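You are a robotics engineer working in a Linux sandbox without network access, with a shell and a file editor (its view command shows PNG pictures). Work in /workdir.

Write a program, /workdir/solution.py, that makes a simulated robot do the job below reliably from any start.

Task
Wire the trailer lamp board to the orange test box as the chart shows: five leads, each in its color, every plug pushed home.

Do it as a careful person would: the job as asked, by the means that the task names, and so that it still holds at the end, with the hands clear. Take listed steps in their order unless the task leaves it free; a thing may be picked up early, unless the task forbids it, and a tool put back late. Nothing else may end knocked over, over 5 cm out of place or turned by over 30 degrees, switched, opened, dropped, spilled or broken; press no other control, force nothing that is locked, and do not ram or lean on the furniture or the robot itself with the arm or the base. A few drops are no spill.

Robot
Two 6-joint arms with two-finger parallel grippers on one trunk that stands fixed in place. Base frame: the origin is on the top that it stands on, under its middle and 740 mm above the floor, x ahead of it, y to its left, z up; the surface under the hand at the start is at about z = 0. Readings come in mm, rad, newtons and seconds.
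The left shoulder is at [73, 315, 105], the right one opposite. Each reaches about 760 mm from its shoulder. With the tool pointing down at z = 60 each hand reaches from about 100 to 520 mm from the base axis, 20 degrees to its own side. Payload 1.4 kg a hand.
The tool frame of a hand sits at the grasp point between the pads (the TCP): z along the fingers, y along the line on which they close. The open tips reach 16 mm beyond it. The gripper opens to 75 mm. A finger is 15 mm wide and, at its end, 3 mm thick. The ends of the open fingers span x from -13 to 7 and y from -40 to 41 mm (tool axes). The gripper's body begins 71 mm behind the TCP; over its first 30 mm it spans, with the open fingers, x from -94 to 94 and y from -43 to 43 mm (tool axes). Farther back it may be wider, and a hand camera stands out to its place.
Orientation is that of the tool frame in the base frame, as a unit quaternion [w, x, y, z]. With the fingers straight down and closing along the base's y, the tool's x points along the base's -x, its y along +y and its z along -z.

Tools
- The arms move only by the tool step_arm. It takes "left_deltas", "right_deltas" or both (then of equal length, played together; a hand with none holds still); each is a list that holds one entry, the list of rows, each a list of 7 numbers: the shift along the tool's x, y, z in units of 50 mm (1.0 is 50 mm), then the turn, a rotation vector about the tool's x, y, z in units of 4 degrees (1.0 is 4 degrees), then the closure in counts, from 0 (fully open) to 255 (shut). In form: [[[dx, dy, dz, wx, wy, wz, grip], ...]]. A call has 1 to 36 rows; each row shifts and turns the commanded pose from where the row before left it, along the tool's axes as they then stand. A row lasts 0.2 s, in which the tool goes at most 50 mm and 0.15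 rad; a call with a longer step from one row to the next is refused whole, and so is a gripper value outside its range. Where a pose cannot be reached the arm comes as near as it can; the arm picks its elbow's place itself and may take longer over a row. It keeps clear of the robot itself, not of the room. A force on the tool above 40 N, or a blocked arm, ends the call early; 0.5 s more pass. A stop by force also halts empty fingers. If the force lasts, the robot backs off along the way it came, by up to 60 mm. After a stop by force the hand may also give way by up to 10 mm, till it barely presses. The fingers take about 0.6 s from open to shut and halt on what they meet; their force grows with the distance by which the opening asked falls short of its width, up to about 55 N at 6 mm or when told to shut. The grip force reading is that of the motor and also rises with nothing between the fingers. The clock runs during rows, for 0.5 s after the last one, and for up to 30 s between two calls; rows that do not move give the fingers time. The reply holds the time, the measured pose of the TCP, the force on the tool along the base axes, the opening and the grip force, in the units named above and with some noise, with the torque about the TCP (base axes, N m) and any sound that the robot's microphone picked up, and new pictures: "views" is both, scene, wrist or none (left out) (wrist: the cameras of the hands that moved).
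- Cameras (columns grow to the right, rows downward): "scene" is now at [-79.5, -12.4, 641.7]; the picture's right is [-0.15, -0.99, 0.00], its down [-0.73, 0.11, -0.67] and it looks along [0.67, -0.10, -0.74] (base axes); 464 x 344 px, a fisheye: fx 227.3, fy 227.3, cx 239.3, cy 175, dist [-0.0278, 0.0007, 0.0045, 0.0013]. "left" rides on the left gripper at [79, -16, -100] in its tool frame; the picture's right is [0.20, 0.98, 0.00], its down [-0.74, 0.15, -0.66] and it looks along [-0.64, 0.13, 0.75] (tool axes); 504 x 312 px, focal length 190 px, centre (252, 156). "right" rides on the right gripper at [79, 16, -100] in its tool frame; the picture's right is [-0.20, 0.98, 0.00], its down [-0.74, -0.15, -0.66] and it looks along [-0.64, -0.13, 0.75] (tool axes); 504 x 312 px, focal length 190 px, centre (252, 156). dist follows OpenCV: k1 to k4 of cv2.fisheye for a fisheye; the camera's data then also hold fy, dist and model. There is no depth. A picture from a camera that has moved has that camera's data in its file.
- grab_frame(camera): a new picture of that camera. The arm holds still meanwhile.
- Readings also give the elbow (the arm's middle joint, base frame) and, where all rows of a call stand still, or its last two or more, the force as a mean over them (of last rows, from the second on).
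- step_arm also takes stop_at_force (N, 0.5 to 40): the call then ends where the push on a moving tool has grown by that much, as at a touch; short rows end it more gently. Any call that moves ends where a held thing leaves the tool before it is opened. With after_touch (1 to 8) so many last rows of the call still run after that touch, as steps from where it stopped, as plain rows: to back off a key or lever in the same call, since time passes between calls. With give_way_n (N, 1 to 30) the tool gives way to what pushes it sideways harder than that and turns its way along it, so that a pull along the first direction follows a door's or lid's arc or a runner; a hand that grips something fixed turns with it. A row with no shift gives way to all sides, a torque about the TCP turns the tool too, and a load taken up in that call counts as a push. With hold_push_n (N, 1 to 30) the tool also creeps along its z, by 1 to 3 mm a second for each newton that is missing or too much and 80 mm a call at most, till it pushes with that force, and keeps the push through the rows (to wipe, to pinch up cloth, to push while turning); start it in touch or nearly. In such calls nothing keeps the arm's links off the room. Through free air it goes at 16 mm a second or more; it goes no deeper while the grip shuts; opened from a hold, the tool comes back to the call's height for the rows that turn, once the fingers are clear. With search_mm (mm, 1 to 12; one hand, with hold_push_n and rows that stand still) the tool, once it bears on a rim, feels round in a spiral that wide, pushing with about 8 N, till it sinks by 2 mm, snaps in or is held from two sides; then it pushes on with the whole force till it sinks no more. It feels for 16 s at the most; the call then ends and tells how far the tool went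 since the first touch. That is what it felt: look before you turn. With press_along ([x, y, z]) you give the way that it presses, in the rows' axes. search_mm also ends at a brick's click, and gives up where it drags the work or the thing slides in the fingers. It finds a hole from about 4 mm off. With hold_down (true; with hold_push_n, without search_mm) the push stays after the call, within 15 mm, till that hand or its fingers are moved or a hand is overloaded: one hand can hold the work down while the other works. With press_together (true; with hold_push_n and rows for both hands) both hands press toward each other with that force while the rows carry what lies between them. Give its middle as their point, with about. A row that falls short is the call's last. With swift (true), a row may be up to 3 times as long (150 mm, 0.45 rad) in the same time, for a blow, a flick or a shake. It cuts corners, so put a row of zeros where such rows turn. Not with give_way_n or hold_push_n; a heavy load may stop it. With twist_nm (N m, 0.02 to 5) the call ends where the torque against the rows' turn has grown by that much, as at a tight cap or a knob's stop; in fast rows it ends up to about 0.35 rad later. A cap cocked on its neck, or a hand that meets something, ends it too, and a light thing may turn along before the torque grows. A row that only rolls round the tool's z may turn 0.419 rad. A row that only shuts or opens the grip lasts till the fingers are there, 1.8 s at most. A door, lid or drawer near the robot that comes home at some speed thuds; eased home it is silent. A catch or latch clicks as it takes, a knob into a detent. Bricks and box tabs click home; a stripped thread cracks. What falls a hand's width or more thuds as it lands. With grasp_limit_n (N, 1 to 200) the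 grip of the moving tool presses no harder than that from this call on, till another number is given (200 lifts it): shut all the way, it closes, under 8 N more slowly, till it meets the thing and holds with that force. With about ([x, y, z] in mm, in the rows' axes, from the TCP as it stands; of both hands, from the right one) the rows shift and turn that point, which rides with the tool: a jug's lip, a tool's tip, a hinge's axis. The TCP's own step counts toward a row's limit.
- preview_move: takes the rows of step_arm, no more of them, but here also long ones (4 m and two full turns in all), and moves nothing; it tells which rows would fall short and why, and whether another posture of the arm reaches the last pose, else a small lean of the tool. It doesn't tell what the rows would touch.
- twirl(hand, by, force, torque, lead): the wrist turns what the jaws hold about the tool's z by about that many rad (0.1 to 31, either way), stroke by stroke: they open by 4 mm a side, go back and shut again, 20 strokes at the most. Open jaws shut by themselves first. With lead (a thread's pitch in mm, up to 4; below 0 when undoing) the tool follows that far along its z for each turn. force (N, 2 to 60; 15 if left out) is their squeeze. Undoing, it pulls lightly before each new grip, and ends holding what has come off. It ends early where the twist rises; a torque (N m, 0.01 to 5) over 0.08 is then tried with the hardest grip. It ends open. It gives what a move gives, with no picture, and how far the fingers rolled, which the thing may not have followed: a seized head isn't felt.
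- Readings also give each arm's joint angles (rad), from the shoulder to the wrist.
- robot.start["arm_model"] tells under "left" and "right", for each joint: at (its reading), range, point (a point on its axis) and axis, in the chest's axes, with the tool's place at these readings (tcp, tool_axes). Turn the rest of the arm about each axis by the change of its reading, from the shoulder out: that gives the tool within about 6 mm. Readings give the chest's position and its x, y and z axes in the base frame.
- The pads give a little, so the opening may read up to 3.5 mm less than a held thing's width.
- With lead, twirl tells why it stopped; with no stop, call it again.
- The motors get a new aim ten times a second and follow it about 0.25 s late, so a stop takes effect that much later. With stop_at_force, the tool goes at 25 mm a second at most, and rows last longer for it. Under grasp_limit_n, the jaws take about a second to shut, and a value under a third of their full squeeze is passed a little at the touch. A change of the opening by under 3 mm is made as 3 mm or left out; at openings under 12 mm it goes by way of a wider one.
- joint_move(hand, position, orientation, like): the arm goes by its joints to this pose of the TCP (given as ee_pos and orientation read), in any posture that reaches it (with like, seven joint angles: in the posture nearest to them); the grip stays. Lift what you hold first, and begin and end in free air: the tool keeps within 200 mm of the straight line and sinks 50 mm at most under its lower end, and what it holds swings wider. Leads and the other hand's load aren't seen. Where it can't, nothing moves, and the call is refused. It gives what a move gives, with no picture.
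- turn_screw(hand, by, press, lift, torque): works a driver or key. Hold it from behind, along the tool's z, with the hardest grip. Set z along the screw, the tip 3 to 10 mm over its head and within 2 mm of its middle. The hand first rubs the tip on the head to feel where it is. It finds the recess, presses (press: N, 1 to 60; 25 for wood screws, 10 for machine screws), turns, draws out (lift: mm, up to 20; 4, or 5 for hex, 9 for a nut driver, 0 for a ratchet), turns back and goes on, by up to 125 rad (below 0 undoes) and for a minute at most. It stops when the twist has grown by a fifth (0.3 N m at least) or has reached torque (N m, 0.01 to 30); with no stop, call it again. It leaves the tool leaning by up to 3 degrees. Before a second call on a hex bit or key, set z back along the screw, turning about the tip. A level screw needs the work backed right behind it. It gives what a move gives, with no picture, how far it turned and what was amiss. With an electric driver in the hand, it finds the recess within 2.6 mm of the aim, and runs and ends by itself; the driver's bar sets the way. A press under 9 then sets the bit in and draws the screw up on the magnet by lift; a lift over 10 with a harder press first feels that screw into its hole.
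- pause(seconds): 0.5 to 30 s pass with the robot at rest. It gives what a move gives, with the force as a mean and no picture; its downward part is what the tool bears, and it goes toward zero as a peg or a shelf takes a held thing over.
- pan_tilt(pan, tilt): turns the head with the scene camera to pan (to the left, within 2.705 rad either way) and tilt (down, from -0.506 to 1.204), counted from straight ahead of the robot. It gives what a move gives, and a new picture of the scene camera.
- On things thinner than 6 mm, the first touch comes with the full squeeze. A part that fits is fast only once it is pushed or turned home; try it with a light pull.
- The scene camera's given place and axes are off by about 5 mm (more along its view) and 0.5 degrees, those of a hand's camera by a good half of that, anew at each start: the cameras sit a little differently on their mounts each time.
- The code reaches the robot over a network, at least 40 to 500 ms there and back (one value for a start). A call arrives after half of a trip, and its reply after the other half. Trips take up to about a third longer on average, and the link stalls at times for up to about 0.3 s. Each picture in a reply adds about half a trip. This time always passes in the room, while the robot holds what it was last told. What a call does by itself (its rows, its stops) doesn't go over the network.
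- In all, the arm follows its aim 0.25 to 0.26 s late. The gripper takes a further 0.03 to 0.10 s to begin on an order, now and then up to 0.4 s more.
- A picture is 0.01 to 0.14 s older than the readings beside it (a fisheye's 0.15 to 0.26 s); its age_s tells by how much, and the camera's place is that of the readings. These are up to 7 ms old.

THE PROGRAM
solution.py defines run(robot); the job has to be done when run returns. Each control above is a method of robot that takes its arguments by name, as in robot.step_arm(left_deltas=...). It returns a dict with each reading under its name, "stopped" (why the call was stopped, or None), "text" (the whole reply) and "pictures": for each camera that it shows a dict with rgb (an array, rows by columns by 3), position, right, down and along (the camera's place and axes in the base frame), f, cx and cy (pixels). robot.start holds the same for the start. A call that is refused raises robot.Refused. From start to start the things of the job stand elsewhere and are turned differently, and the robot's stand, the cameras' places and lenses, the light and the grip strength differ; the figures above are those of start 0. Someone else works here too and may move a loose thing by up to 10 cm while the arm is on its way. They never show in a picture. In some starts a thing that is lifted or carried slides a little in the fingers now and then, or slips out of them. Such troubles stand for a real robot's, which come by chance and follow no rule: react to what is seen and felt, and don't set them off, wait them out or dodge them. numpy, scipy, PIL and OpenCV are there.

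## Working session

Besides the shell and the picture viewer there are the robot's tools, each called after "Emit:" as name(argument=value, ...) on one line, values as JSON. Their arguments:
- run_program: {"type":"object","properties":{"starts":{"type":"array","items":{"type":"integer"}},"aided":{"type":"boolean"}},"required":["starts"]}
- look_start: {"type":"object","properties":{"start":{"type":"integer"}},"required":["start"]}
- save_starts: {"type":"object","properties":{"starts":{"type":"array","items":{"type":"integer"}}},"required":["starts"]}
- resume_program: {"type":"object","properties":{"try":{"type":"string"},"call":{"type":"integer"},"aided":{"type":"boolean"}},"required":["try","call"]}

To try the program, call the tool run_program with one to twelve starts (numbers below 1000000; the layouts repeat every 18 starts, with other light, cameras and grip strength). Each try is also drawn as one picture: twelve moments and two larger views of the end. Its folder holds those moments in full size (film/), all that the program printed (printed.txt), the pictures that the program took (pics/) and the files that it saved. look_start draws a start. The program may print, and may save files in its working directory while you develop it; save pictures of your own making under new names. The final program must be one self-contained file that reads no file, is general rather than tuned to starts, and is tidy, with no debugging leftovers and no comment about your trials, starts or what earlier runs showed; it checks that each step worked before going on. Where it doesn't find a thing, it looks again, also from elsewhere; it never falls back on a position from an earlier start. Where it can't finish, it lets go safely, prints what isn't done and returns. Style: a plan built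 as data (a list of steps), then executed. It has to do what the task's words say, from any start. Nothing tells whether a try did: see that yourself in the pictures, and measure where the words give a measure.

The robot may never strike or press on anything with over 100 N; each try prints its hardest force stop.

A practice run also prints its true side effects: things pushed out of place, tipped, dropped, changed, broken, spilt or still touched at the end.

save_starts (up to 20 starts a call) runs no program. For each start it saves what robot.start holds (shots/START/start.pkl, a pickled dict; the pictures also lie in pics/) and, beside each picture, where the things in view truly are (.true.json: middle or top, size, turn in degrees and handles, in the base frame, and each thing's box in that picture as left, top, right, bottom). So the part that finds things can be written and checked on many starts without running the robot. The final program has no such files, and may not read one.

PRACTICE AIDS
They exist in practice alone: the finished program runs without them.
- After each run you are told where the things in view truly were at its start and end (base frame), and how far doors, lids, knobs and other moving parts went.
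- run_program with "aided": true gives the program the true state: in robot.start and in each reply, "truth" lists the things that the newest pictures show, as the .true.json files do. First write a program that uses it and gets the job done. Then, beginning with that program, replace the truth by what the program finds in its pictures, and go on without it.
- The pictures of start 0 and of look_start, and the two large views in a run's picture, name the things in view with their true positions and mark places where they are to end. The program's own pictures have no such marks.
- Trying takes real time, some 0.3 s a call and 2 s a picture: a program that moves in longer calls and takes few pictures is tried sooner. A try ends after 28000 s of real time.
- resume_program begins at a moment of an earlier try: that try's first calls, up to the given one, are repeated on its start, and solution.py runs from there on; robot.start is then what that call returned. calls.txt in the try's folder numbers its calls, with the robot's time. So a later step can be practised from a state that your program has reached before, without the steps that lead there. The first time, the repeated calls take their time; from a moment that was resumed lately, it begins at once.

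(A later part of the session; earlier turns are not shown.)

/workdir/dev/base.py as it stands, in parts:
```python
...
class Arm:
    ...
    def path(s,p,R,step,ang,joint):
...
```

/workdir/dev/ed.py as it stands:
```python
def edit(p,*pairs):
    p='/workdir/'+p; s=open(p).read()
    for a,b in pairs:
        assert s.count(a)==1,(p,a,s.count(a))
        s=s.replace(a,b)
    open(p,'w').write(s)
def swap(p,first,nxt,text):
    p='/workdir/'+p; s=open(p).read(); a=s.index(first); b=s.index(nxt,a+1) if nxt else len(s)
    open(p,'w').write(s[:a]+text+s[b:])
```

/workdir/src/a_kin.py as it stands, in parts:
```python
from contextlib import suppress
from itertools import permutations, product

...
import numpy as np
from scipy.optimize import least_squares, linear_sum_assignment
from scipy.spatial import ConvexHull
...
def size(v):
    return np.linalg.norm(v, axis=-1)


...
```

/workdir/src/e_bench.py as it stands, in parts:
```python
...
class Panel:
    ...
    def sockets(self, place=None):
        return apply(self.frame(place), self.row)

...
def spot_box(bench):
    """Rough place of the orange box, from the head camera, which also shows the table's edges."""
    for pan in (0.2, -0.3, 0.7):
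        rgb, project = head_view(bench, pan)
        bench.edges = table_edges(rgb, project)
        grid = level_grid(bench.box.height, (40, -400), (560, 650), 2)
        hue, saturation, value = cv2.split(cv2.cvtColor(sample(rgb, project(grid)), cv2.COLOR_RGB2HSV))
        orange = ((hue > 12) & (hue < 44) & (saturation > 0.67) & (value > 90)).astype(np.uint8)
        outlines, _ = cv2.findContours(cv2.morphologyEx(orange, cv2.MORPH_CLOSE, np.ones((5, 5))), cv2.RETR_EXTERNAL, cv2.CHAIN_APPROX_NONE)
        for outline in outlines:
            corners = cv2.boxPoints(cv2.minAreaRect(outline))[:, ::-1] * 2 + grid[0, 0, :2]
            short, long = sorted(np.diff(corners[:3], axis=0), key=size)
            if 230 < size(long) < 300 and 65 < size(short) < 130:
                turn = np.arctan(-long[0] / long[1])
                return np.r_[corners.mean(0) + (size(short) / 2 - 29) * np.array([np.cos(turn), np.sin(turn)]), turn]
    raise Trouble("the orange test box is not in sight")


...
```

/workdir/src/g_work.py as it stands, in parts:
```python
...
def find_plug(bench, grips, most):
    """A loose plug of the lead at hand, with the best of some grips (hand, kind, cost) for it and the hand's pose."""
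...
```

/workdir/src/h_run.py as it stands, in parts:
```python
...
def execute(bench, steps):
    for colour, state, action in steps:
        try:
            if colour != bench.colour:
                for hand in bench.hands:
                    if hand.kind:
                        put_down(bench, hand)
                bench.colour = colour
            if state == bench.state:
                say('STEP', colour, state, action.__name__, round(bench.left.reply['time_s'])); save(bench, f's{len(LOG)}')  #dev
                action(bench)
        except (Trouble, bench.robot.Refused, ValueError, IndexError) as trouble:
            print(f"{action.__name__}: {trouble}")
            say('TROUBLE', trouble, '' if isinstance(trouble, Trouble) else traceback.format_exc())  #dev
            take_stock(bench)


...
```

```bash
cd /workdir; sed -n 1,300p src/g_work.py
```

```text
# ---------------------------------------------------------------- looking for plugs

def viewpoints(bench, hand, spots):
    """Joint angles from which a hand's camera looks down on the bench, and which of some spots it then sees well."""
    x = RANDOM.uniform([130, -1.9, 100, -0.7, 0.0, -1.9], [620, 1.9, 210, 0.7, 1.0, 1.9], (6000, 6))
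    position = hand.chain.base + np.c_[x[:, 0] * np.cos(x[:, 1]), x[:, 0] * np.sin(x[:, 1]), x[:, 2]]
    T = leaning(position, x[:, 1] + x[:, 3], x[:, 4], x[:, 5])
    q, room = hand.joints(T)
    good = (room > 0.15) & (bench.on_table(position) > -60)
    q, T = q[good], T[good]
    good = (bench.clearance(hand, q) > 40) & (bench.apart(hand, q) > 40) & (bench.over_cords(hand, q) > 30)
    q, T = q[good], T[good]
    sight = (T @ hand.mount)[:, None, :3, 3] - spots
    return q, in_clear_view(hand, T, spots) & (size(sight) < 330) & (sight[..., 2] > 0.62 * size(sight))


def scan(bench, hands, spots, weights, most):
    """Yields pictures from different places, each with its hand, that cover the likeliest spots first."""
    weights, eyes = weights.copy(), [np.zeros(3)]
    for _ in range(most):
        hand = min(hands, key=lambda hand: size(spots[weights.argmax()] - hand.chain.base))
        if not bench.other(hand).kind:
            bench.park(bench.other(hand))
        q, sees = viewpoints(bench, hand, spots)
        eye = (hand.forward(q) @ hand.mount)[:, :3, 3]
        best = np.argmax(sees @ weights * np.minimum(size(eye[:, None] - eyes).min(1), 130) / (1 + 0.15 * size(q - hand.q)))
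        eyes.append(eye[best])
        weights[weights.argmax()] *= 0.5
        weights[sees[best]] *= 0.1
        bench.travel(hand, q[best])
        yield hand, hand.look()


def loose_plugs(bench, hand, picture, colour):
    """The plugs of a colour that lie on the table or on a panel, each with its score."""
    sight = PlugSight(picture, colour, hand.table)
    found = sight.lying(RADIUS, lambda points: (bench.off_panels(points) > 3) & (bench.on_table(points) > -15))
    for panel in bench.panels:
        found += [(0.8 * score, plug) for score, plug in sight.lying(panel.height + RADIUS, panel.under) if bench.off_panels(middle(plug)) > 6]
    note('look', hand, sight, *[plug for _, plug in found])  #dev
    return found


def survey_leads(bench):
    """Notes where each lead's plugs lie."""
    spots, best = bench_spots(bench), {}
    aside = np.abs(spots[:, 1] - bench.box.place[1])
    weights = np.exp(-((aside - 420) / 190) ** 4 - ((spots[:, 0] - 350) / 220) ** 4)
    for hand in bench.hands:
        own = (spots[:, 1] > bench.box.place[1]) == (hand is bench.left)
        for _, picture in scan(bench, [hand], spots[own], weights[own], 3):
            for colour in COLOURS:
                for score, plug in loose_plugs(bench, hand, picture, colour):
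                    if score > best.get(colour, 0):
                        best[colour], bench.last_seen[colour] = score, middle(plug)
    say('survey', {c: (float(round(best[c], 2)), bench.last_seen[c][:2].round().tolist()) for c in best})  #dev


def neighbours(hand, picture, plug):
    """How much of the table is taken up by cords and plugs: beside the sleeve and beside the pin, on the left and on the right."""
    level = pose(plug[:3, 3]) @ about(2, np.arctan2(plug[1, 2], plug[0, 2]))
    likes = np.max([likeness(picture.rgb, colour, hand.table) for colour in COLOURS], 0)
    return np.array([[sample(likes, picture.project(apply(level, [[a, side * b, 0] for a in along for b in across]))[None]).mean()
                      for side in (1, -1)]
                     for along, across in ((range(-26, -5, 2), range(11, 19, 2)), (range(3, 18, 2), range(6, 15, 2)))])


def find_plug(bench, grips, most):
    """A loose plug of the lead at hand, with the best of some grips (hand, kind, cost) for it and the hand's pose."""
    spots, ways = bench_spots(bench), []
    weights = 0.004 + np.exp(-(size(spots - bench.last_seen.get(bench.colour, spots.mean(0))) / 90) ** 2)
    for count, (viewer, picture) in enumerate(scan(bench, [hand for hand, _, _ in grips], spots, weights, most)):
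        for score, plug in loose_plugs(bench, viewer, picture, bench.colour):
            crowd = neighbours(viewer, picture, plug).max(1)
            for hand, kind, extra in grips:
                cost, T = plan_pick(bench, hand, plug, kind == "pin")
                misses = sum(way == (hand, kind) and size(place - middle(plug)) < 20 for way, place in bench.missed)
                if cost < 24:
                    cost += extra + 10 * crowd[int(kind == "pin")] + 40 * short(score, 0.55) + 10 * misses + 3 * RANDOM.random()
                    ways.append((cost, hand, kind, plug, T))
                else: say('   too awkward', hand.side, kind, cost.round(), plug[:3, 3].round(), plug[:2, 2])  #dev
        if ways and min(way[0] for way in ways) < 14 + 4 * count:
            say('found', bench.colour, 'views', count + 1, 'costs', np.sort([way[0] for way in ways])[:4])  #dev
            return min(ways, key=lambda way: way[0])[1:]
    say('costs', np.sort([way[0] for way in ways])[:4])  #dev
    raise Trouble(f"no {bench.colour} plug is seen where it can be taken")


def cord_votes(bench, hand, picture, colour, points):
    """Whether a picture shows something thin of a colour at some points, and whether it could: white is lost among the board's labels."""
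    like = likeness(picture.rgb, colour, hand.table)
    thin = cv2.dilate(cv2.morphologyEx(like, cv2.MORPH_TOPHAT, np.ones((11, 11))), np.ones((5, 5))) > 0.4
    pixels = np.clip(picture.project(points), 0, 2 * picture.centre - 1)
    seen = in_clear_view(hand, picture.camera @ inv(hand.mount), points) & (size(points - picture.camera[:3, 3]) < 380)
    if colour == "white":
        seen &= ~bench.board.under(picture.on_level(pixels, bench.board.height))
    columns, rows = pixels.astype(int).T
    return [thin[rows, columns] & seen, seen]


def find_cord(bench):
    """A hand and its pose for pinching the cord of the lead at hand where several pictures agree on it, away from the leads that are set."""
    space = np.vstack([level_grid(height, (0, -700), (620, 900), 5).reshape(-1, 3) for height in range(2, 140, 5)])
    gaps = bench.off_panels(space)
    space = space[(gaps > 8) & ((gaps < 80) | (space[:, 2] < 5)) & (bench.on_table(space) > 0)]
    spots, tally, colours = bench_spots(bench), 0, [bench.colour, *set(bench.plugged.values())]
    weights = 0.1 + np.exp(-(bench.off_panels(spots) / 100) ** 2)
    for most in (10, 3, 3):
        for hand, picture in scan(bench, bench.hands, spots, weights, most):
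            tally = tally + np.array([cord_votes(bench, hand, picture, colour, space) for colour in colours], np.float32)
            note('cord', hand, PlugSight(picture, bench.colour, hand.table))  #dev
        shares = tally[:, 0] / (tally[:, 1] + 1.5)
        best = np.argsort(-shares[0])[:300]
        spots, weights = space[best], shares[0, best] ** 4
    cord, ways = space[shares[0] > 0.6], []
    avoided = np.vstack([space[(shares[1:] > 0.6).any(0)], *[place for (_, kind), place in bench.missed if kind == "cord"]])
    STORE.setdefault('cords', []).append((len(LOG), space[shares[0] > 0.4], tally[0][:, shares[0] > 0.4]))  #dev
    for point in RANDOM.permutation(cord)[:40]:
        spreads, axes = np.linalg.eigh(np.cov(cord[size(cord - point) < 22, :2].T, bias=True))
        centre = np.maximum(cord[size(cord - point) < 12].mean(0) - 5 * UP, [-np.inf, -np.inf, RADIUS])
        along = pose(centre) @ about(2, np.arctan2(*axes[::-1, 1])) @ about(1, np.pi / 2) @ pose([0, 0, 18])
        risk = 35 - size(avoided - centre).min(initial=35) + 4 * RANDOM.random()
        for hand in bench.hands if spreads[1] > 40 + 2 * spreads[0] else []:
            cost, T = plan_pick(bench, hand, along, False)
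            ways.append((cost + risk + 0.3 * short(bench.over_cords(hand, hand.joints(T)[0]), 0), hand, T))
    say('   cord', len(cord), shares[0].max(), np.sort([way[0] for way in ways])[:6])  #dev
    if not ways or min(way[0] for way in ways) > 45:
        raise Trouble(f"the {bench.colour} cord isn't seen where it can be taken")
    return min(ways, key=lambda way: way[0])[1:]


# ---------------------------------------------------------------- taking and passing plugs

def between_pads(hand, plug):
    """The hold that closing the fingers on a plug gives."""
    local = inv(hand.pose) @ plug
    return pose(local[:3, 3] * [1, 0, 1]) @ about(1, angle_of(local))


def measure_hold(hand, colour):
    """Updates how the plug sits between the pads; the camera tells little of its distance and angle."""
    sight, guess = hand.sight(colour), hand.pose @ hand.hold
    plug, score = fit_plug([sight], guess, (3, 0.4, 3, 0.01, 0.02, 0))
    wide, wide_score = fit_plug([sight], guess, (8, 0.4, 8, 0.01, 0.03, 0))
    if wide_score > score + 0.08:
        plug, score = wide, wide_score
    ray = unit(plug[:3, 3] - sight.picture.camera[:3, 3])
    plug = pose(0.7 * ray * ((guess - plug)[:3, 3] @ ray)) @ plug
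    note('hold', hand, sight, plug)  #dev
    say('   hold', hand.side, 'score', round(score, 2), 'off', (inv(guess) @ plug)[:3, 3], 'angle', np.degrees([angle_of(hand.hold), angle_of(inv(hand.pose) @ plug)]), hand.opening)  #dev
    if score > 0.22:
        hand.hold = inv(hand.pose) @ plug


def grips(hand, kind):
    least, most = {"pin": (0.8, 4.5), "cord": (0.3, 13.8)}.get(kind, (9.5, 13.8))
    return least < hand.opening < most


def pick(bench, hand, kind, plug, T):
    """Takes a plug off the table, by its pin or its sleeve."""
    colour, by_pin = bench.colour, kind == "pin"
    say('pick', colour, hand.side, kind, plug[:3, 3], plug[:2, 2], 'angle', np.degrees(angle_of(inv(T) @ plug)).round(), 'tilt', np.degrees(T[2, 1]).round())  #dev
    bench.last_seen[colour] = middle(plug)
    bench.missed.append(((hand, kind), middle(plug)))
    if not bench.other(hand).kind:
        bench.park(bench.other(hand))
    hand.open_to(30)
    bench.travel(hand, hand.joints(raised(T, 45))[0])
    link = inv(plug) @ T
    for height, least in ((14, 0.27), (4, 0)):
        sight = hand.sight(colour)
        seen, score = fit_plug([sight], plug, (0, 4, 4, 0.1, 0, 0), pull=0.002)
        note('pick', hand, sight, seen)  #dev
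        say('   seen', round(score, 2), (inv(plug) @ seen)[:3, 3])  #dev
        if score < least:
            raise Trouble(f"the {colour} plug is no longer where it was seen")
        if score > 0.27:
            plug, picture = seen, sight.picture
        hand.line(raised(plug @ link, height))
    crowd = neighbours(hand, picture, plug)[0] > 0.45
    width = 18 if by_pin else 24
    aside = np.cross(UP, plug[:3, 2]) * (int(crowd[1]) - int(crowd[0])) * (width / 2 - (4 if by_pin else 5.5))
    say('   crowd', neighbours(hand, picture, plug).ravel() * 10, aside)  #dev
    hand.open_to(width)
    tips = [[x, side * (hand.opening / 2 + 3), 15.3] for x in (-5.7, 6.1) for side in (1, -1)]
    for _ in range(3):
        goal = pose(aside) @ plug @ link
        hand.settle(raised(goal, 12 if crowd.any() else 4))
        hand.press(raised(goal, -2), 1.5)
        eye, rise = picture.camera[:3, 3], apply(hand.pose, tips)[:, 2].min() + 0.8 + RADIUS - plug[2, 3]
        plug = pose((plug[:3, 3] - eye) * np.clip(rise, -4, 4) / (plug[2, 3] - eye[2])) @ plug
        miss = (inv(pose(aside) @ plug) @ hand.pose @ inv(link))[:3, 3]
        say('   down', 'rise', rise.round(1), 'miss', miss)  #dev
        if abs(miss[2]) < (1.7 if by_pin else 4) and abs(miss[1]) < 4:
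            break
        hand.line(raised(hand.pose, 5), free=False)
    else:
        hand.press(raised(pose(aside) @ plug @ link, -2), 1.5)
    hold = between_pads(hand, plug)
    hand.open_to(0)
    say('   closed', hand.opening)  #dev
    if not grips(hand, kind):
        raise Trouble(f"the {hand.side} hand missed the {colour} plug")
    hand.hold, hand.kind = hold, kind
    bench.missed.pop()
    bench.last_way = UP
    hand.line(raised(plug @ link, 45))


def hoist(bench, hand):
    """Lifts the held end till the lead hangs free; where the cord may run under a panel, straight up from there."""
    place = hand.pose[:3, 3]
    cord = apply(hand.pose @ hand.hold, np.linspace(TAIL, 6 * TAIL, 10)) * [1, 1, 0]
    covered = cord[bench.off_panels(cord + RADIUS * UP) < 0]
    if len(covered) and place[2] < 70:
        q, room = reaching(hand, covered.mean(0) + 170 * UP)
        say('   covered', covered.mean(0), room, bench.clearance(hand, q))  #dev
        if room[0] > 0.1 and bench.clearance(hand, q[0]) > 15 and bench.over_cords(hand, q[0]) > 15:
            place = covered.mean(0)
            bench.travel(hand, q[0], pace=GENTLY)
    bench.travel(hand, aloft(hand, place), pace=22)
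    peek(bench, 'hoisted', hand)  #dev


def shake_free(bench, hand):
    """Swings the hanging lead over open ground, so that another one that has come along with it falls off."""
    bench.travel(hand, aloft(hand, open_ground(bench, hand)), pace=22)
    for way in [[25, -25, 0], [25, 25, 0]] * 2:
        hand.send(np.outer([1, -1, -1, 1] * 4 + [0] * 4, np.r_[way @ hand.pose[:3, :3], 0, 0, 0]))
    peek(bench, 'shaken', hand)  #dev


def lay_out(bench, hand):
    """Lets the lead's free end down on bare table within the right hand's reach."""
    if not bench.other(hand).kind:
        bench.park(bench.other(hand))
    hoist(bench, hand)
    spot, path = plan_laying(bench, hand)
    bench.travel(hand, aloft(hand, spot), pace=20)
    bench.robot.pause(seconds=2)
    peek(bench, 'high', hand)  #dev
    hand.follow(path, pace=16)
    peek(bench, 'low', hand)  #dev
    bench.last_seen[bench.colour] = spot


def release(bench, hand):
    """Opens a hand and withdraws it along its fingers, so that no cord stays round them."""
    hand.hold = hand.kind = None
    hand.open_to(26)
    bench.park(hand, backing=2)


def put_down(bench, hand):
    """Lays the held plug on the nearest bare table and lets go."""
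    spots = bench_spots(bench)
    spots = spots[bare(bench, spots) > 10]
    q, room = reaching(hand, spots + 35 * UP)
    cost = (1000 * short(room, 0.12) + size(spots - hand.pose[:3, 3]) + 3 * short(bare(bench, spots), 50)
            + 5 * short(bench.clearance(hand, q, 3), 30) + 5 * short(bench.apart(hand, q), 40) + 3 * short(bench.slack(hand, hand.forward(q)), 170))
    with suppress(Trouble):
        bench.travel(hand, q[cost.argmin()], pace=GENTLY)
    bench.last_seen[bench.colour] = hand.pose[:3, 3] * [1, 1, 0]
    release(bench, hand)


def take_lead(bench):
    """Takes either end of the lead off the table."""
    hand, *way = find_plug(bench, [(bench.right, "pin", 0), (bench.left, "sleeve", 4), (bench.right, "sleeve", 8)], 12)
    pick(bench, hand, *way)
    hoist(bench, hand)
    if any(size(other - bench.last_seen[bench.colour]) < 280 for other in bench.other_leads()):
        shake_free(bench, hand)


def fetch_lead(bench):
    """Lifts a lead whose plugs can't be taken by its cord, and lays it on open ground."""
    hand, T = find_cord(bench)
    bench.missed.append(((hand, "cord"), apply(T, [0, 0, 9])))
    bench.park(bench.other(hand))
    hand.open_to(26)
    bench.travel(hand, hand.joints(raised(T, 60))[0])
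    hand.line(raised(T, 5))
    hand.press(raised(T, -2), 1.5)
    peek(bench, 'pinch', hand); note('cord', hand, hand.sight(bench.colour))  #dev
    hand.open_to(0)
    say('   pinched', hand.side, T[:3, 3], hand.opening)  #dev
    if not grips(hand, "cord"):
        raise Trouble(f"the {hand.side} hand missed the {bench.colour} cord")
    hand.hold, hand.kind = np.eye(4), "cord"
    hand.line(raised(T, 45))
    bench.travel(hand, aloft(hand, T[:3, 3]), pace=GENTLY)
    bench.travel(hand, aloft(hand, open_ground(bench, hand)), pace=GENTLY)
    put_down(bench, hand)


def take_loose_end(bench):
```

```bash
cd /workdir; sed -n 300,570p src/g_work.py
```

```text
def take_loose_end(bench):
    pick(bench, *find_plug(bench, [(bench.right, "pin", 0)], 4))


def take_other_end(bench):
    lay_out(bench, bench.left)
    take_loose_end(bench)


def move_lead(bench):
    lay_out(bench, bench.right)
    drop_right(bench)


def drop_left(bench):
    put_down(bench, bench.left)


def drop_right(bench):
    put_down(bench, bench.right)


def fit_offered(sights, giver):
    """The pose and score of a plug held by its pin, which may have slid or swung round between the pads."""
    expected, pivot = giver.pose @ giver.hold, pose(apply(giver.hold, [0, 0, 8]))
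    plug, score = fit_plug(sights, expected, (3, 3, 3, 0.05, 0.05, 0))
    swung = giver.pose @ pivot @ about(1, rad(np.arange(-120, 121, 6))) @ inv(pivot) @ giver.hold
    for guess in (expected, swung[np.argmax(sights[-1].credit(swung))]):
        other, other_score = fit_plug(sights, guess, (7, 7, 7, 0.15, 0.15, 0))
        if other_score > score + 0.1:
            plug, score = other, other_score
    return plug, score


def hand_over(bench):
    """Passes the plug from the right hand, which has it by the pin, to the left, which takes the sleeve from the back."""
    giver, taker, colour, hold = bench.right, bench.left, bench.colour, hold_behind(rad(25))
    anchors = [panel.sockets()[index, 1] for panel, index in bench.own_sockets()]
    given, roll = plan_meeting(bench, hold, np.array([bench.box.place[0] - 70, max(anchors + [bench.box.place[1]]) - 160, 180]))
    link = about(2, roll) @ inv(hold)
    bench.park(taker)
    bench.travel(giver, giver.joints(given)[0], pace=22)
    taker.open_to(26)
    for thickest in (12.25, 12.25, 14):
        sights = []
        bench.travel(taker, taker.joints(giver.pose @ giver.hold @ link @ APPROACH[0])[0])
        for offset in APPROACH[1:]:
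            sights.append(taker.sight(colour))
            giver.note(taker.reply)
            expected = giver.pose @ giver.hold
            plug, score = fit_offered(sights, giver)
            note('take', taker, sights[-1], plug)  #dev
            say('   seen', round(score, 2), (inv(expected) @ plug)[:3, 3], np.degrees(turn_of(inv(expected) @ plug)))  #dev
            if not grips(giver, "pin"):
                raise Trouble(f"the {colour} plug slipped out of the right hand")
            plug = plug if score > 0.25 else expected
            if plug[:3, 2] @ expected[:3, 2] < np.cos(rad(12)) or taker.joints(plug @ link)[1] < 0.02:
                giver.hold = between_pads(giver, plug)
                raise Trouble(f"the {colour} plug has turned in the right hand")
            taker.line(plug @ link @ offset)
        taker.settle(plug @ link)
        taken = between_pads(taker, plug)
        taker.open_to(0)
        say('   closed', taker.opening)  #dev
        if grips(taker, "back") and taker.opening < thickest:
            break
        taker.open_to(26)
        taker.line(backed(taker.pose, 50))
    else:
        raise Trouble(f"the left hand can't take the {colour} plug over")
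    giver.open_to(14)
    giver.hold, giver.kind, taker.hold, taker.kind = None, None, taken, "back"
    giver.line(backed(giver.pose, 45))
    taker.lit = taker.q
    measure_hold(taker, colour)
    bench.park(giver)


def review_hold(bench):
    """Goes back to where the left hand got its plug and sees how it sits now."""
    bench.travel(bench.left, bench.left.lit, pace=22)
    measure_hold(bench.left, bench.colour)


def carry(bench, poses):
    """Brings the left hand to the first of some poses. A right hand that holds the other end keeps up stage by stage."""
    left, right = bench.hands
    goal = left.joints(poses[0])[0]
    if right.kind:
        stages = left.forward(np.linspace(left.q, goal, int(size((poses[0] - left.pose)[:3, 3]) / 125) + 2)[1:-1])
        for T in stages:
            q, room = left.joints(raised(T, short(T[2, 3], 170)))
            if room > 0.05:
                bench.travel(right, plan_waiting(bench, np.array([left.pose, left.forward(q)])), pace=GENTLY)
                bench.travel(left, q, pace=GENTLY)
        bench.travel(right, plan_waiting(bench, np.array([left.pose, *poses])), pace=GENTLY)
    bench.travel(left, goal, pace=GENTLY)


# ---------------------------------------------------------------- setting plugs

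class Seat:
    """The left hand's work at one socket. Places are those of the pin's tip as the arm reads them."""

    def __init__(self, bench, panel, index):
        self.bench, self.hand, self.socket = bench, bench.left, panel.sockets()[index]
        self.turn, self.top = plan_insertion(bench, self.hand, self.hand.hold, self.socket)
        self.tip = apply(self.hand.hold, [0, 0, PIN])
        self.axes = about(2, self.turn)[:3, :2].T

    def over(self, height, aside=(0, 0), tilt=(0, 0)):
        mouth = pose(self.socket + aside @ self.axes, tilt @ self.axes)
        return mouth @ upright((PIN + height) * UP, self.turn) @ inv(self.hand.hold)

    @property
    def place(self):
        return apply(self.hand.pose, self.tip)

    def aim(self, *heights):
        """Comes down over the socket as the camera shows it; gives the way from its centre to a cord that lies over it, or None."""
        faults = []
        for height in heights:
            picture = self.hand.look()
            if not self.bench.inspect(picture):
                self.hand.line(self.over(self.top - PIN))
                raise Trouble("things on the bench have changed")
            rings = find_rings(picture, self.socket[2], self.socket - 34, self.socket + 34)
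            near = [ring for ring in rings if size(ring - self.socket) < 22]
            guess = near[0] if near else self.socket
            centre, share = fit_ring(picture, guess)
            note('hover', self.hand, PlugSight(picture, 'blue', self.hand.table), self.hand.pose @ self.hand.hold)  #dev
            say('   socket', (centre - self.socket)[:2], round(share, 2), len(near))  #dev
            if share > 0.5 and size(centre - guess) < 7:
                self.socket = centre
            faults.append(roundness_faults(picture, self.socket))
            self.hand.line(self.over(height))
        faults = np.min(faults, 0).max(1)
        say('   faults', faults.max().round(2), 10 * faults.argmax())  #dev
        return COMPASS[faults.argmax()] if faults.max() > 0.7 else None

    def sweep(self, way):
        """Pushes a cord off the socket with the pin, passing beside the hole and as far as the fingers have room."""
        path = np.array([self.over(0, self.axes @ (along * way + 8 * np.cross(UP, way))) for along in range(-13, 36, 4)])
        balls, radii = hand_shape(12)
        blocked = (self.bench.off_panels(apply(path[4:], balls)) - radii).min(1) < 3
        end = path[3 + np.argmax(np.r_[blocked, True])]
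        say('   sweep', way, blocked * 1)  #dev
        for T in (raised(path[0], 8), path[0], end, raised(end, 30), self.over(30)):
            self.hand.line(T, pace=5, free=False)

    def touch(self, aside):
        """Sets the tip down; gives how deep it sank and, if the ring shows, the way from the tip to its centre."""
        self.hand.settle(self.over(2, aside), self.tip)
        self.hand.press(self.over(-3, aside), 4, self.tip)
        picture = self.hand.look()
        centre, share = fit_ring(picture, self.place - aside @ self.axes)
        depth, miss = self.socket[2] - self.place[2], centre - self.place
        note('touch', self.hand, PlugSight(picture, 'blue', self.hand.table), self.hand.pose @ self.hand.hold)  #dev
        say('   sunk', round(depth, 1), 'aside', np.array(aside), 'miss', self.axes @ miss, round(share, 2), np.array(self.hand.reply['left_ft_force']))  #dev
        return depth, miss + aside @ self.axes if share > 0.5 else np.zeros(3)

    def enter(self):
        """Feels the panel's level beside the hole, then tries the hole till the pin sinks in."""
        for _ in range(3):
            depth, miss = self.touch(np.array([0, 5.0]))
            self.socket = self.socket + miss + (2.5 - depth) * UP
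            self.hand.line(self.over(3, (0, 5)), free=False)
            if abs(depth - 2.5) < 3:
                break
        for attempt, ahead in enumerate([0, 0, 0, 0, 1.5, -1.5, 3, -3, 5, -5, 7, -7, 9, -9, 2, -2, 4, -4, 6, -6]):
            depth, miss = self.touch(np.array([ahead, RANDOM.normal(0, 0.06 * attempt)]))
            if depth > 4.7:
                self.socket = np.r_[self.place[:2], self.socket[2]]
                return True
            self.socket = self.socket + 0.7 * np.clip(miss, -4, 4)
            self.hand.line(self.over(3), free=False)
        return False

    def push_home(self):
        """Pushes till the plug snaps in, rocking it if it binds; then seats it with a last push and eases off."""
        rocks = [rad(lean) * np.array([np.cos(way), np.sin(way)]) for lean in (3, 6) for way in rad([90, 270, 0, 180])]
        before = self.hand.seated
        for force, tilt in [(8, (0, 0)), (14, (0, 0))] + [(15, tilt) for tilt in rocks[:4]] + [(20, tilt) for tilt in [(0, 0)] + rocks]:
            with suppress(Trouble):
                self.hand.press(self.over(-PIN, tilt=tilt), force, self.tip)
            say('   pushed', force, np.degrees(tilt), self.hand.seated > before, self.place - self.socket, np.array(self.hand.reply['left_ft_force']))  #dev
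            if self.hand.seated > before:
                break
        for force in (15, 4):
            with suppress(Trouble):
                self.hand.press(self.over(-PIN), force, self.tip)
        say('   eased', self.place - self.socket)  #dev
        return self.hand.seated > before


def insert(bench):
    """Sets the plug that the left hand holds in the next of its sockets, pushes it home and lets go."""
    hand, colour = bench.left, bench.colour
    panel, index = next(seat for seat in bench.seats(colour) if seat not in bench.plugged)
    seat = Seat(bench, panel, index)
    carry(bench, [seat.over(seat.top - PIN), seat.over(0)])
    peek(bench, 'top', hand)  #dev
    cord = seat.aim(30, 8, 3)
    for side in (1, 1, -1, 1):
        if cord is not None:
            seat.sweep(side * cord)
            cord = seat.aim(8, 3)
    if not (seat.enter() and seat.push_home()):
        hand.line(seat.over(seat.top - PIN), free=False)
        raise Trouble(f"the {colour} plug doesn't go home in the {panel.name}")
    leave = seat.over(seat.top - PIN)
    hand.open_to(28)
    hand.hold = hand.kind = None
    bench.plugged[panel, index] = colour
    hand.line(backed(hand.pose, 30))
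    note('after', hand, hand.sight(colour), upright(seat.socket))  #dev
    say('   truth', [(t['centre'], t['tilt']) for t in hand.reply.get('truth') or [] if t['name'] == colour + ' bullet plug'])  #dev
    hand.line(leave, pace=GENTLY)
    bench.inspect(hand.look())


def check_wiring(bench):
    """Looks over the sockets, and on from elsewhere while a plug that was heard to come out isn't found."""
    sockets = np.vstack([panel.sockets() for panel in bench.panels])
    for _, picture in scan(bench, [bench.left], sockets, np.ones(len(sockets)), 8):
        bench.inspect(picture)
        note('check', bench.left, PlugSight(picture, 'blue', bench.left.table))  #dev
        if not bench.popped:
            break


def withdraw(bench):
    for hand in bench.hands:
        bench.park(hand)


def unplug(bench):
    """Draws the end that is set out again, to get at the other by lifting the lead."""
    hand, colour, (panel, index) = bench.left, bench.colour, bench.own_sockets()[0]
    bench.park(bench.right)
    hand.hold = hold_behind(rad(25))
    seat = Seat(bench, panel, index)
    hand.open_to(28)
    bench.travel(hand, hand.joints(seat.over(seat.top - PIN))[0])
    hand.line(backed(seat.over(-PIN), 30))
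    sight = hand.sight(colour)
    plug, score = fit_plug([sight], upright(seat.socket, seat.turn), (4, 4, 0, 0, 0, 0))
    note('unplug', hand, sight, plug)  #dev
    say('   seen', round(score, 2), plug[:3, 3] - seat.socket)  #dev
    if score > 0.25:
        seat.socket = plug[:3, 3]
    hand.line(seat.over(-PIN))
    hand.settle(seat.over(-PIN))
    hand.open_to(0)
    if not grips(hand, "back"):
        raise Trouble(f"the left hand missed the {colour} plug")
    for force in (6, 12, 18, 24):
        hand.press(seat.over(-PIN + 4), -force, seat.tip)
        say('   pulled', force, seat.place - seat.socket, np.array(hand.reply['left_ft_force'])); peek(bench, 'pulled', hand)  #dev
        if seat.place[2] > seat.socket[2]:
            break
    else:
        hand.press(seat.over(-PIN), 0, seat.tip)
        raise Trouble(f"the {colour} plug doesn't come out")
    del bench.plugged[panel, index]
    hand.kind = "back"
    hand.line(seat.over(seat.top - PIN), free=False)
```

```bash
cd /workdir; cp -r src old/src_043
python - <<'E'
exec(open('dev/ed.py').read() if __import__('os').path.exists('dev/ed.py') else open('ed.py').read())
edit('src/e_bench.py',
("""            short, long = sorted(np.diff(corners[:3], axis=0), key=size)
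            if 230 < size(long) < 300 and 65 < size(short) < 130:
                turn = np.arctan(-long[0] / long[1])
                return np.r_[corners.mean(0) + (size(short) / 2 - 29) * np.array([np.cos(turn), np.sin(turn)]), turn]""",
"""            end, flank = sorted(np.diff(corners[:3], axis=0), key=size)
            if 230 < size(flank) < 300 and 65 < size(end) < 130:
                turn = np.arctan(-flank[0] / flank[1])
                return np.r_[corners.mean(0) + (size(end) / 2 - 29) * np.array([np.cos(turn), np.sin(turn)]), turn]"""))
edit('src/h_run.py', ("ValueError, IndexError)", "ValueError, IndexError, cv2.error)"))
edit('src/a_kin.py', ("from contextlib import suppress\n", '''"""Wires the trailer lamp board to the orange test box with five coloured leads.

Both arms first calibrate themselves on the rings round the sockets. For each lead the right hand takes a plug by its pin
and offers it to the left hand, which takes it from the back, finds the socket by sight and touch and pushes till it snaps.
"""
from contextlib import suppress
'''))
E
cat > final.sh <<'E'
#!/bin/sh
cd /workdir; cat src/*.py | grep -v '#dev$' > solution.py; python -m py_compile solution.py && cp solution.py final_latest.py
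E
chmod +x final.sh; ./final.sh; wc solution.py
grep -nE '\b(say|note|peek|STORE|LOG|TRACE|save|traceback|time|pickle|open|truth)\b' solution.py
python -m pyflakes solution.py 2>&1 | head
python - <<'E'
import ast,builtins,collections
src=open('/workdir/solution.py').read(); t=ast.parse(src)
top=set()
for n in t.body:
    if isinstance(n,(ast.FunctionDef,ast.ClassDef)): top.add(n.name)
    elif isinstance(n,(ast.Import,ast.ImportFrom)): top|={(a.asname or a.name) for a in n.names}
    elif isinstance(n,ast.Assign):
        for x in n.targets: top|={y.id for y in ast.walk(x) if isinstance(y,ast.Name)}
loads=collections.Counter(n.id for n in ast.walk(t) if isinstance(n,ast.Name) and isinstance(n.ctx,ast.Load))
attrs=collections.Counter(n.attr for n in ast.walk(t) if isinstance(n,ast.Attribute) and isinstance(n.ctx,ast.Load))
print('unused top',[x for x in top if not loads[x]])
for c in t.body:
    if isinstance(c,ast.ClassDef):
        print(c.name,'unused methods',[f.name for f in c.body if isinstance(f,ast.FunctionDef) and not attrs[f.name]])
print('attrs only stored',{n.attr for n in ast.walk(t) if isinstance(n,ast.Attribute) and isinstance(n.ctx,ast.Store) and not attrs[n.attr]})
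def funcs(n):
    for c in n.body:
        if isinstance(c,ast.FunctionDef): yield c
        elif isinstance(c,ast.ClassDef): yield from funcs(c)
for f in funcs(t):
    st={n.id for n in ast.walk(f) if isinstance(n,ast.Name) and isinstance(n.ctx,ast.Store)}|{a.arg for n in ast.walk(f) if isinstance(n,ast.arguments) for a in n.args+([n.kwarg] if n.kwarg else [])+([n.vararg] if n.vararg else [])}|{n.name for n in ast.walk(f) if isinstance(n,ast.FunctionDef) and n is not f}|{n.name for n in ast.walk(f) if isinstance(n,ast.ExceptHandler) and n.name}
    ld={n.id for n in ast.walk(f) if isinstance(n,ast.Name) and isinstance(n.ctx,ast.Load)}
    un=st-ld-{'_','self'}; miss=ld-st-top-set(dir(builtins)); sh=st&top
    if un or miss or sh: print(f.name,'unused',un,'undefined',miss,'shadow',sh)
E
awk 'length>150' solution.py | wc -l
```

```text
 1729 10939 87848 solution.py
228:    """The camera's pose on the hand, from the dark outline that the open fingers have in all pictures."""
411:        self.note(robot.start)
416:    def note(self, reply):
452:            reply = self.note(self.robot.step_arm(**{f"{self.side}_deltas": [part]}, **options))
465:            self.note(self.robot.joint_move(hand=self.side, position=T[:3, 3].tolist(), like=self.reply[f"{self.side}_joint angles"],
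1346:    """Swings the hanging lead over open ground, so that another one that has come along with it falls off."""
1394:    """Lifts a lead whose plugs can't be taken by its cord, and lays it on open ground."""
1460:            giver.note(taker.reply)
1695:    """After a trouble: hands that hold nothing open and withdraw."""
python3.13: No module named pyflakes
unused top ['linear_sum_assignment', 'run']
Trouble unused methods []
Chain unused methods ['__init__']
Picture unused methods ['__init__']
PlugSight unused methods ['__init__']
Hand unused methods ['__init__']
Panel unused methods ['__init__']
Bench unused methods ['__init__']
Seat unused methods ['__init__']
attrs only stored set()
find_plug unused set() undefined set() shadow {'grips'}
0
```

```bash
cd /workdir; python - <<'E'
exec(open('dev/ed.py').read() if __import__('os').path.exists('dev/ed.py') else open('ed.py').read())
edit('src/a_kin.py', ("from scipy.optimize import least_squares, linear_sum_assignment", "from scipy.optimize import least_squares"))
edit('src/g_work.py', ("def find_plug(bench, grips, most):", "def find_plug(bench, options, most):"),
 ("with the best of some grips (hand, kind, cost)", "with the best of some options (hand, kind of grip, cost)"),
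 ("[hand for hand, _, _ in grips]", "[hand for hand, _, _ in options]"),
 ("for hand, kind, extra in grips:", "for hand, kind, extra in options:"))
E
./final.sh; grep -n 'grips' solution.py; python -c "import solution; print('ok')"; md5sum solution.py
```

```text
1282:def grips(hand, kind):
1324:    if not grips(hand, kind):
1403:    if not grips(hand, "cord"):
1463:            if not grips(giver, "pin"):
1473:        if grips(taker, "back") and taker.opening < thickest:
1649:    if not grips(hand, "back"):
1698:        if hand.kind and not grips(hand, hand.kind):
ok
b263a8255958474e3fd1b7edb631a35c  solution.py
```

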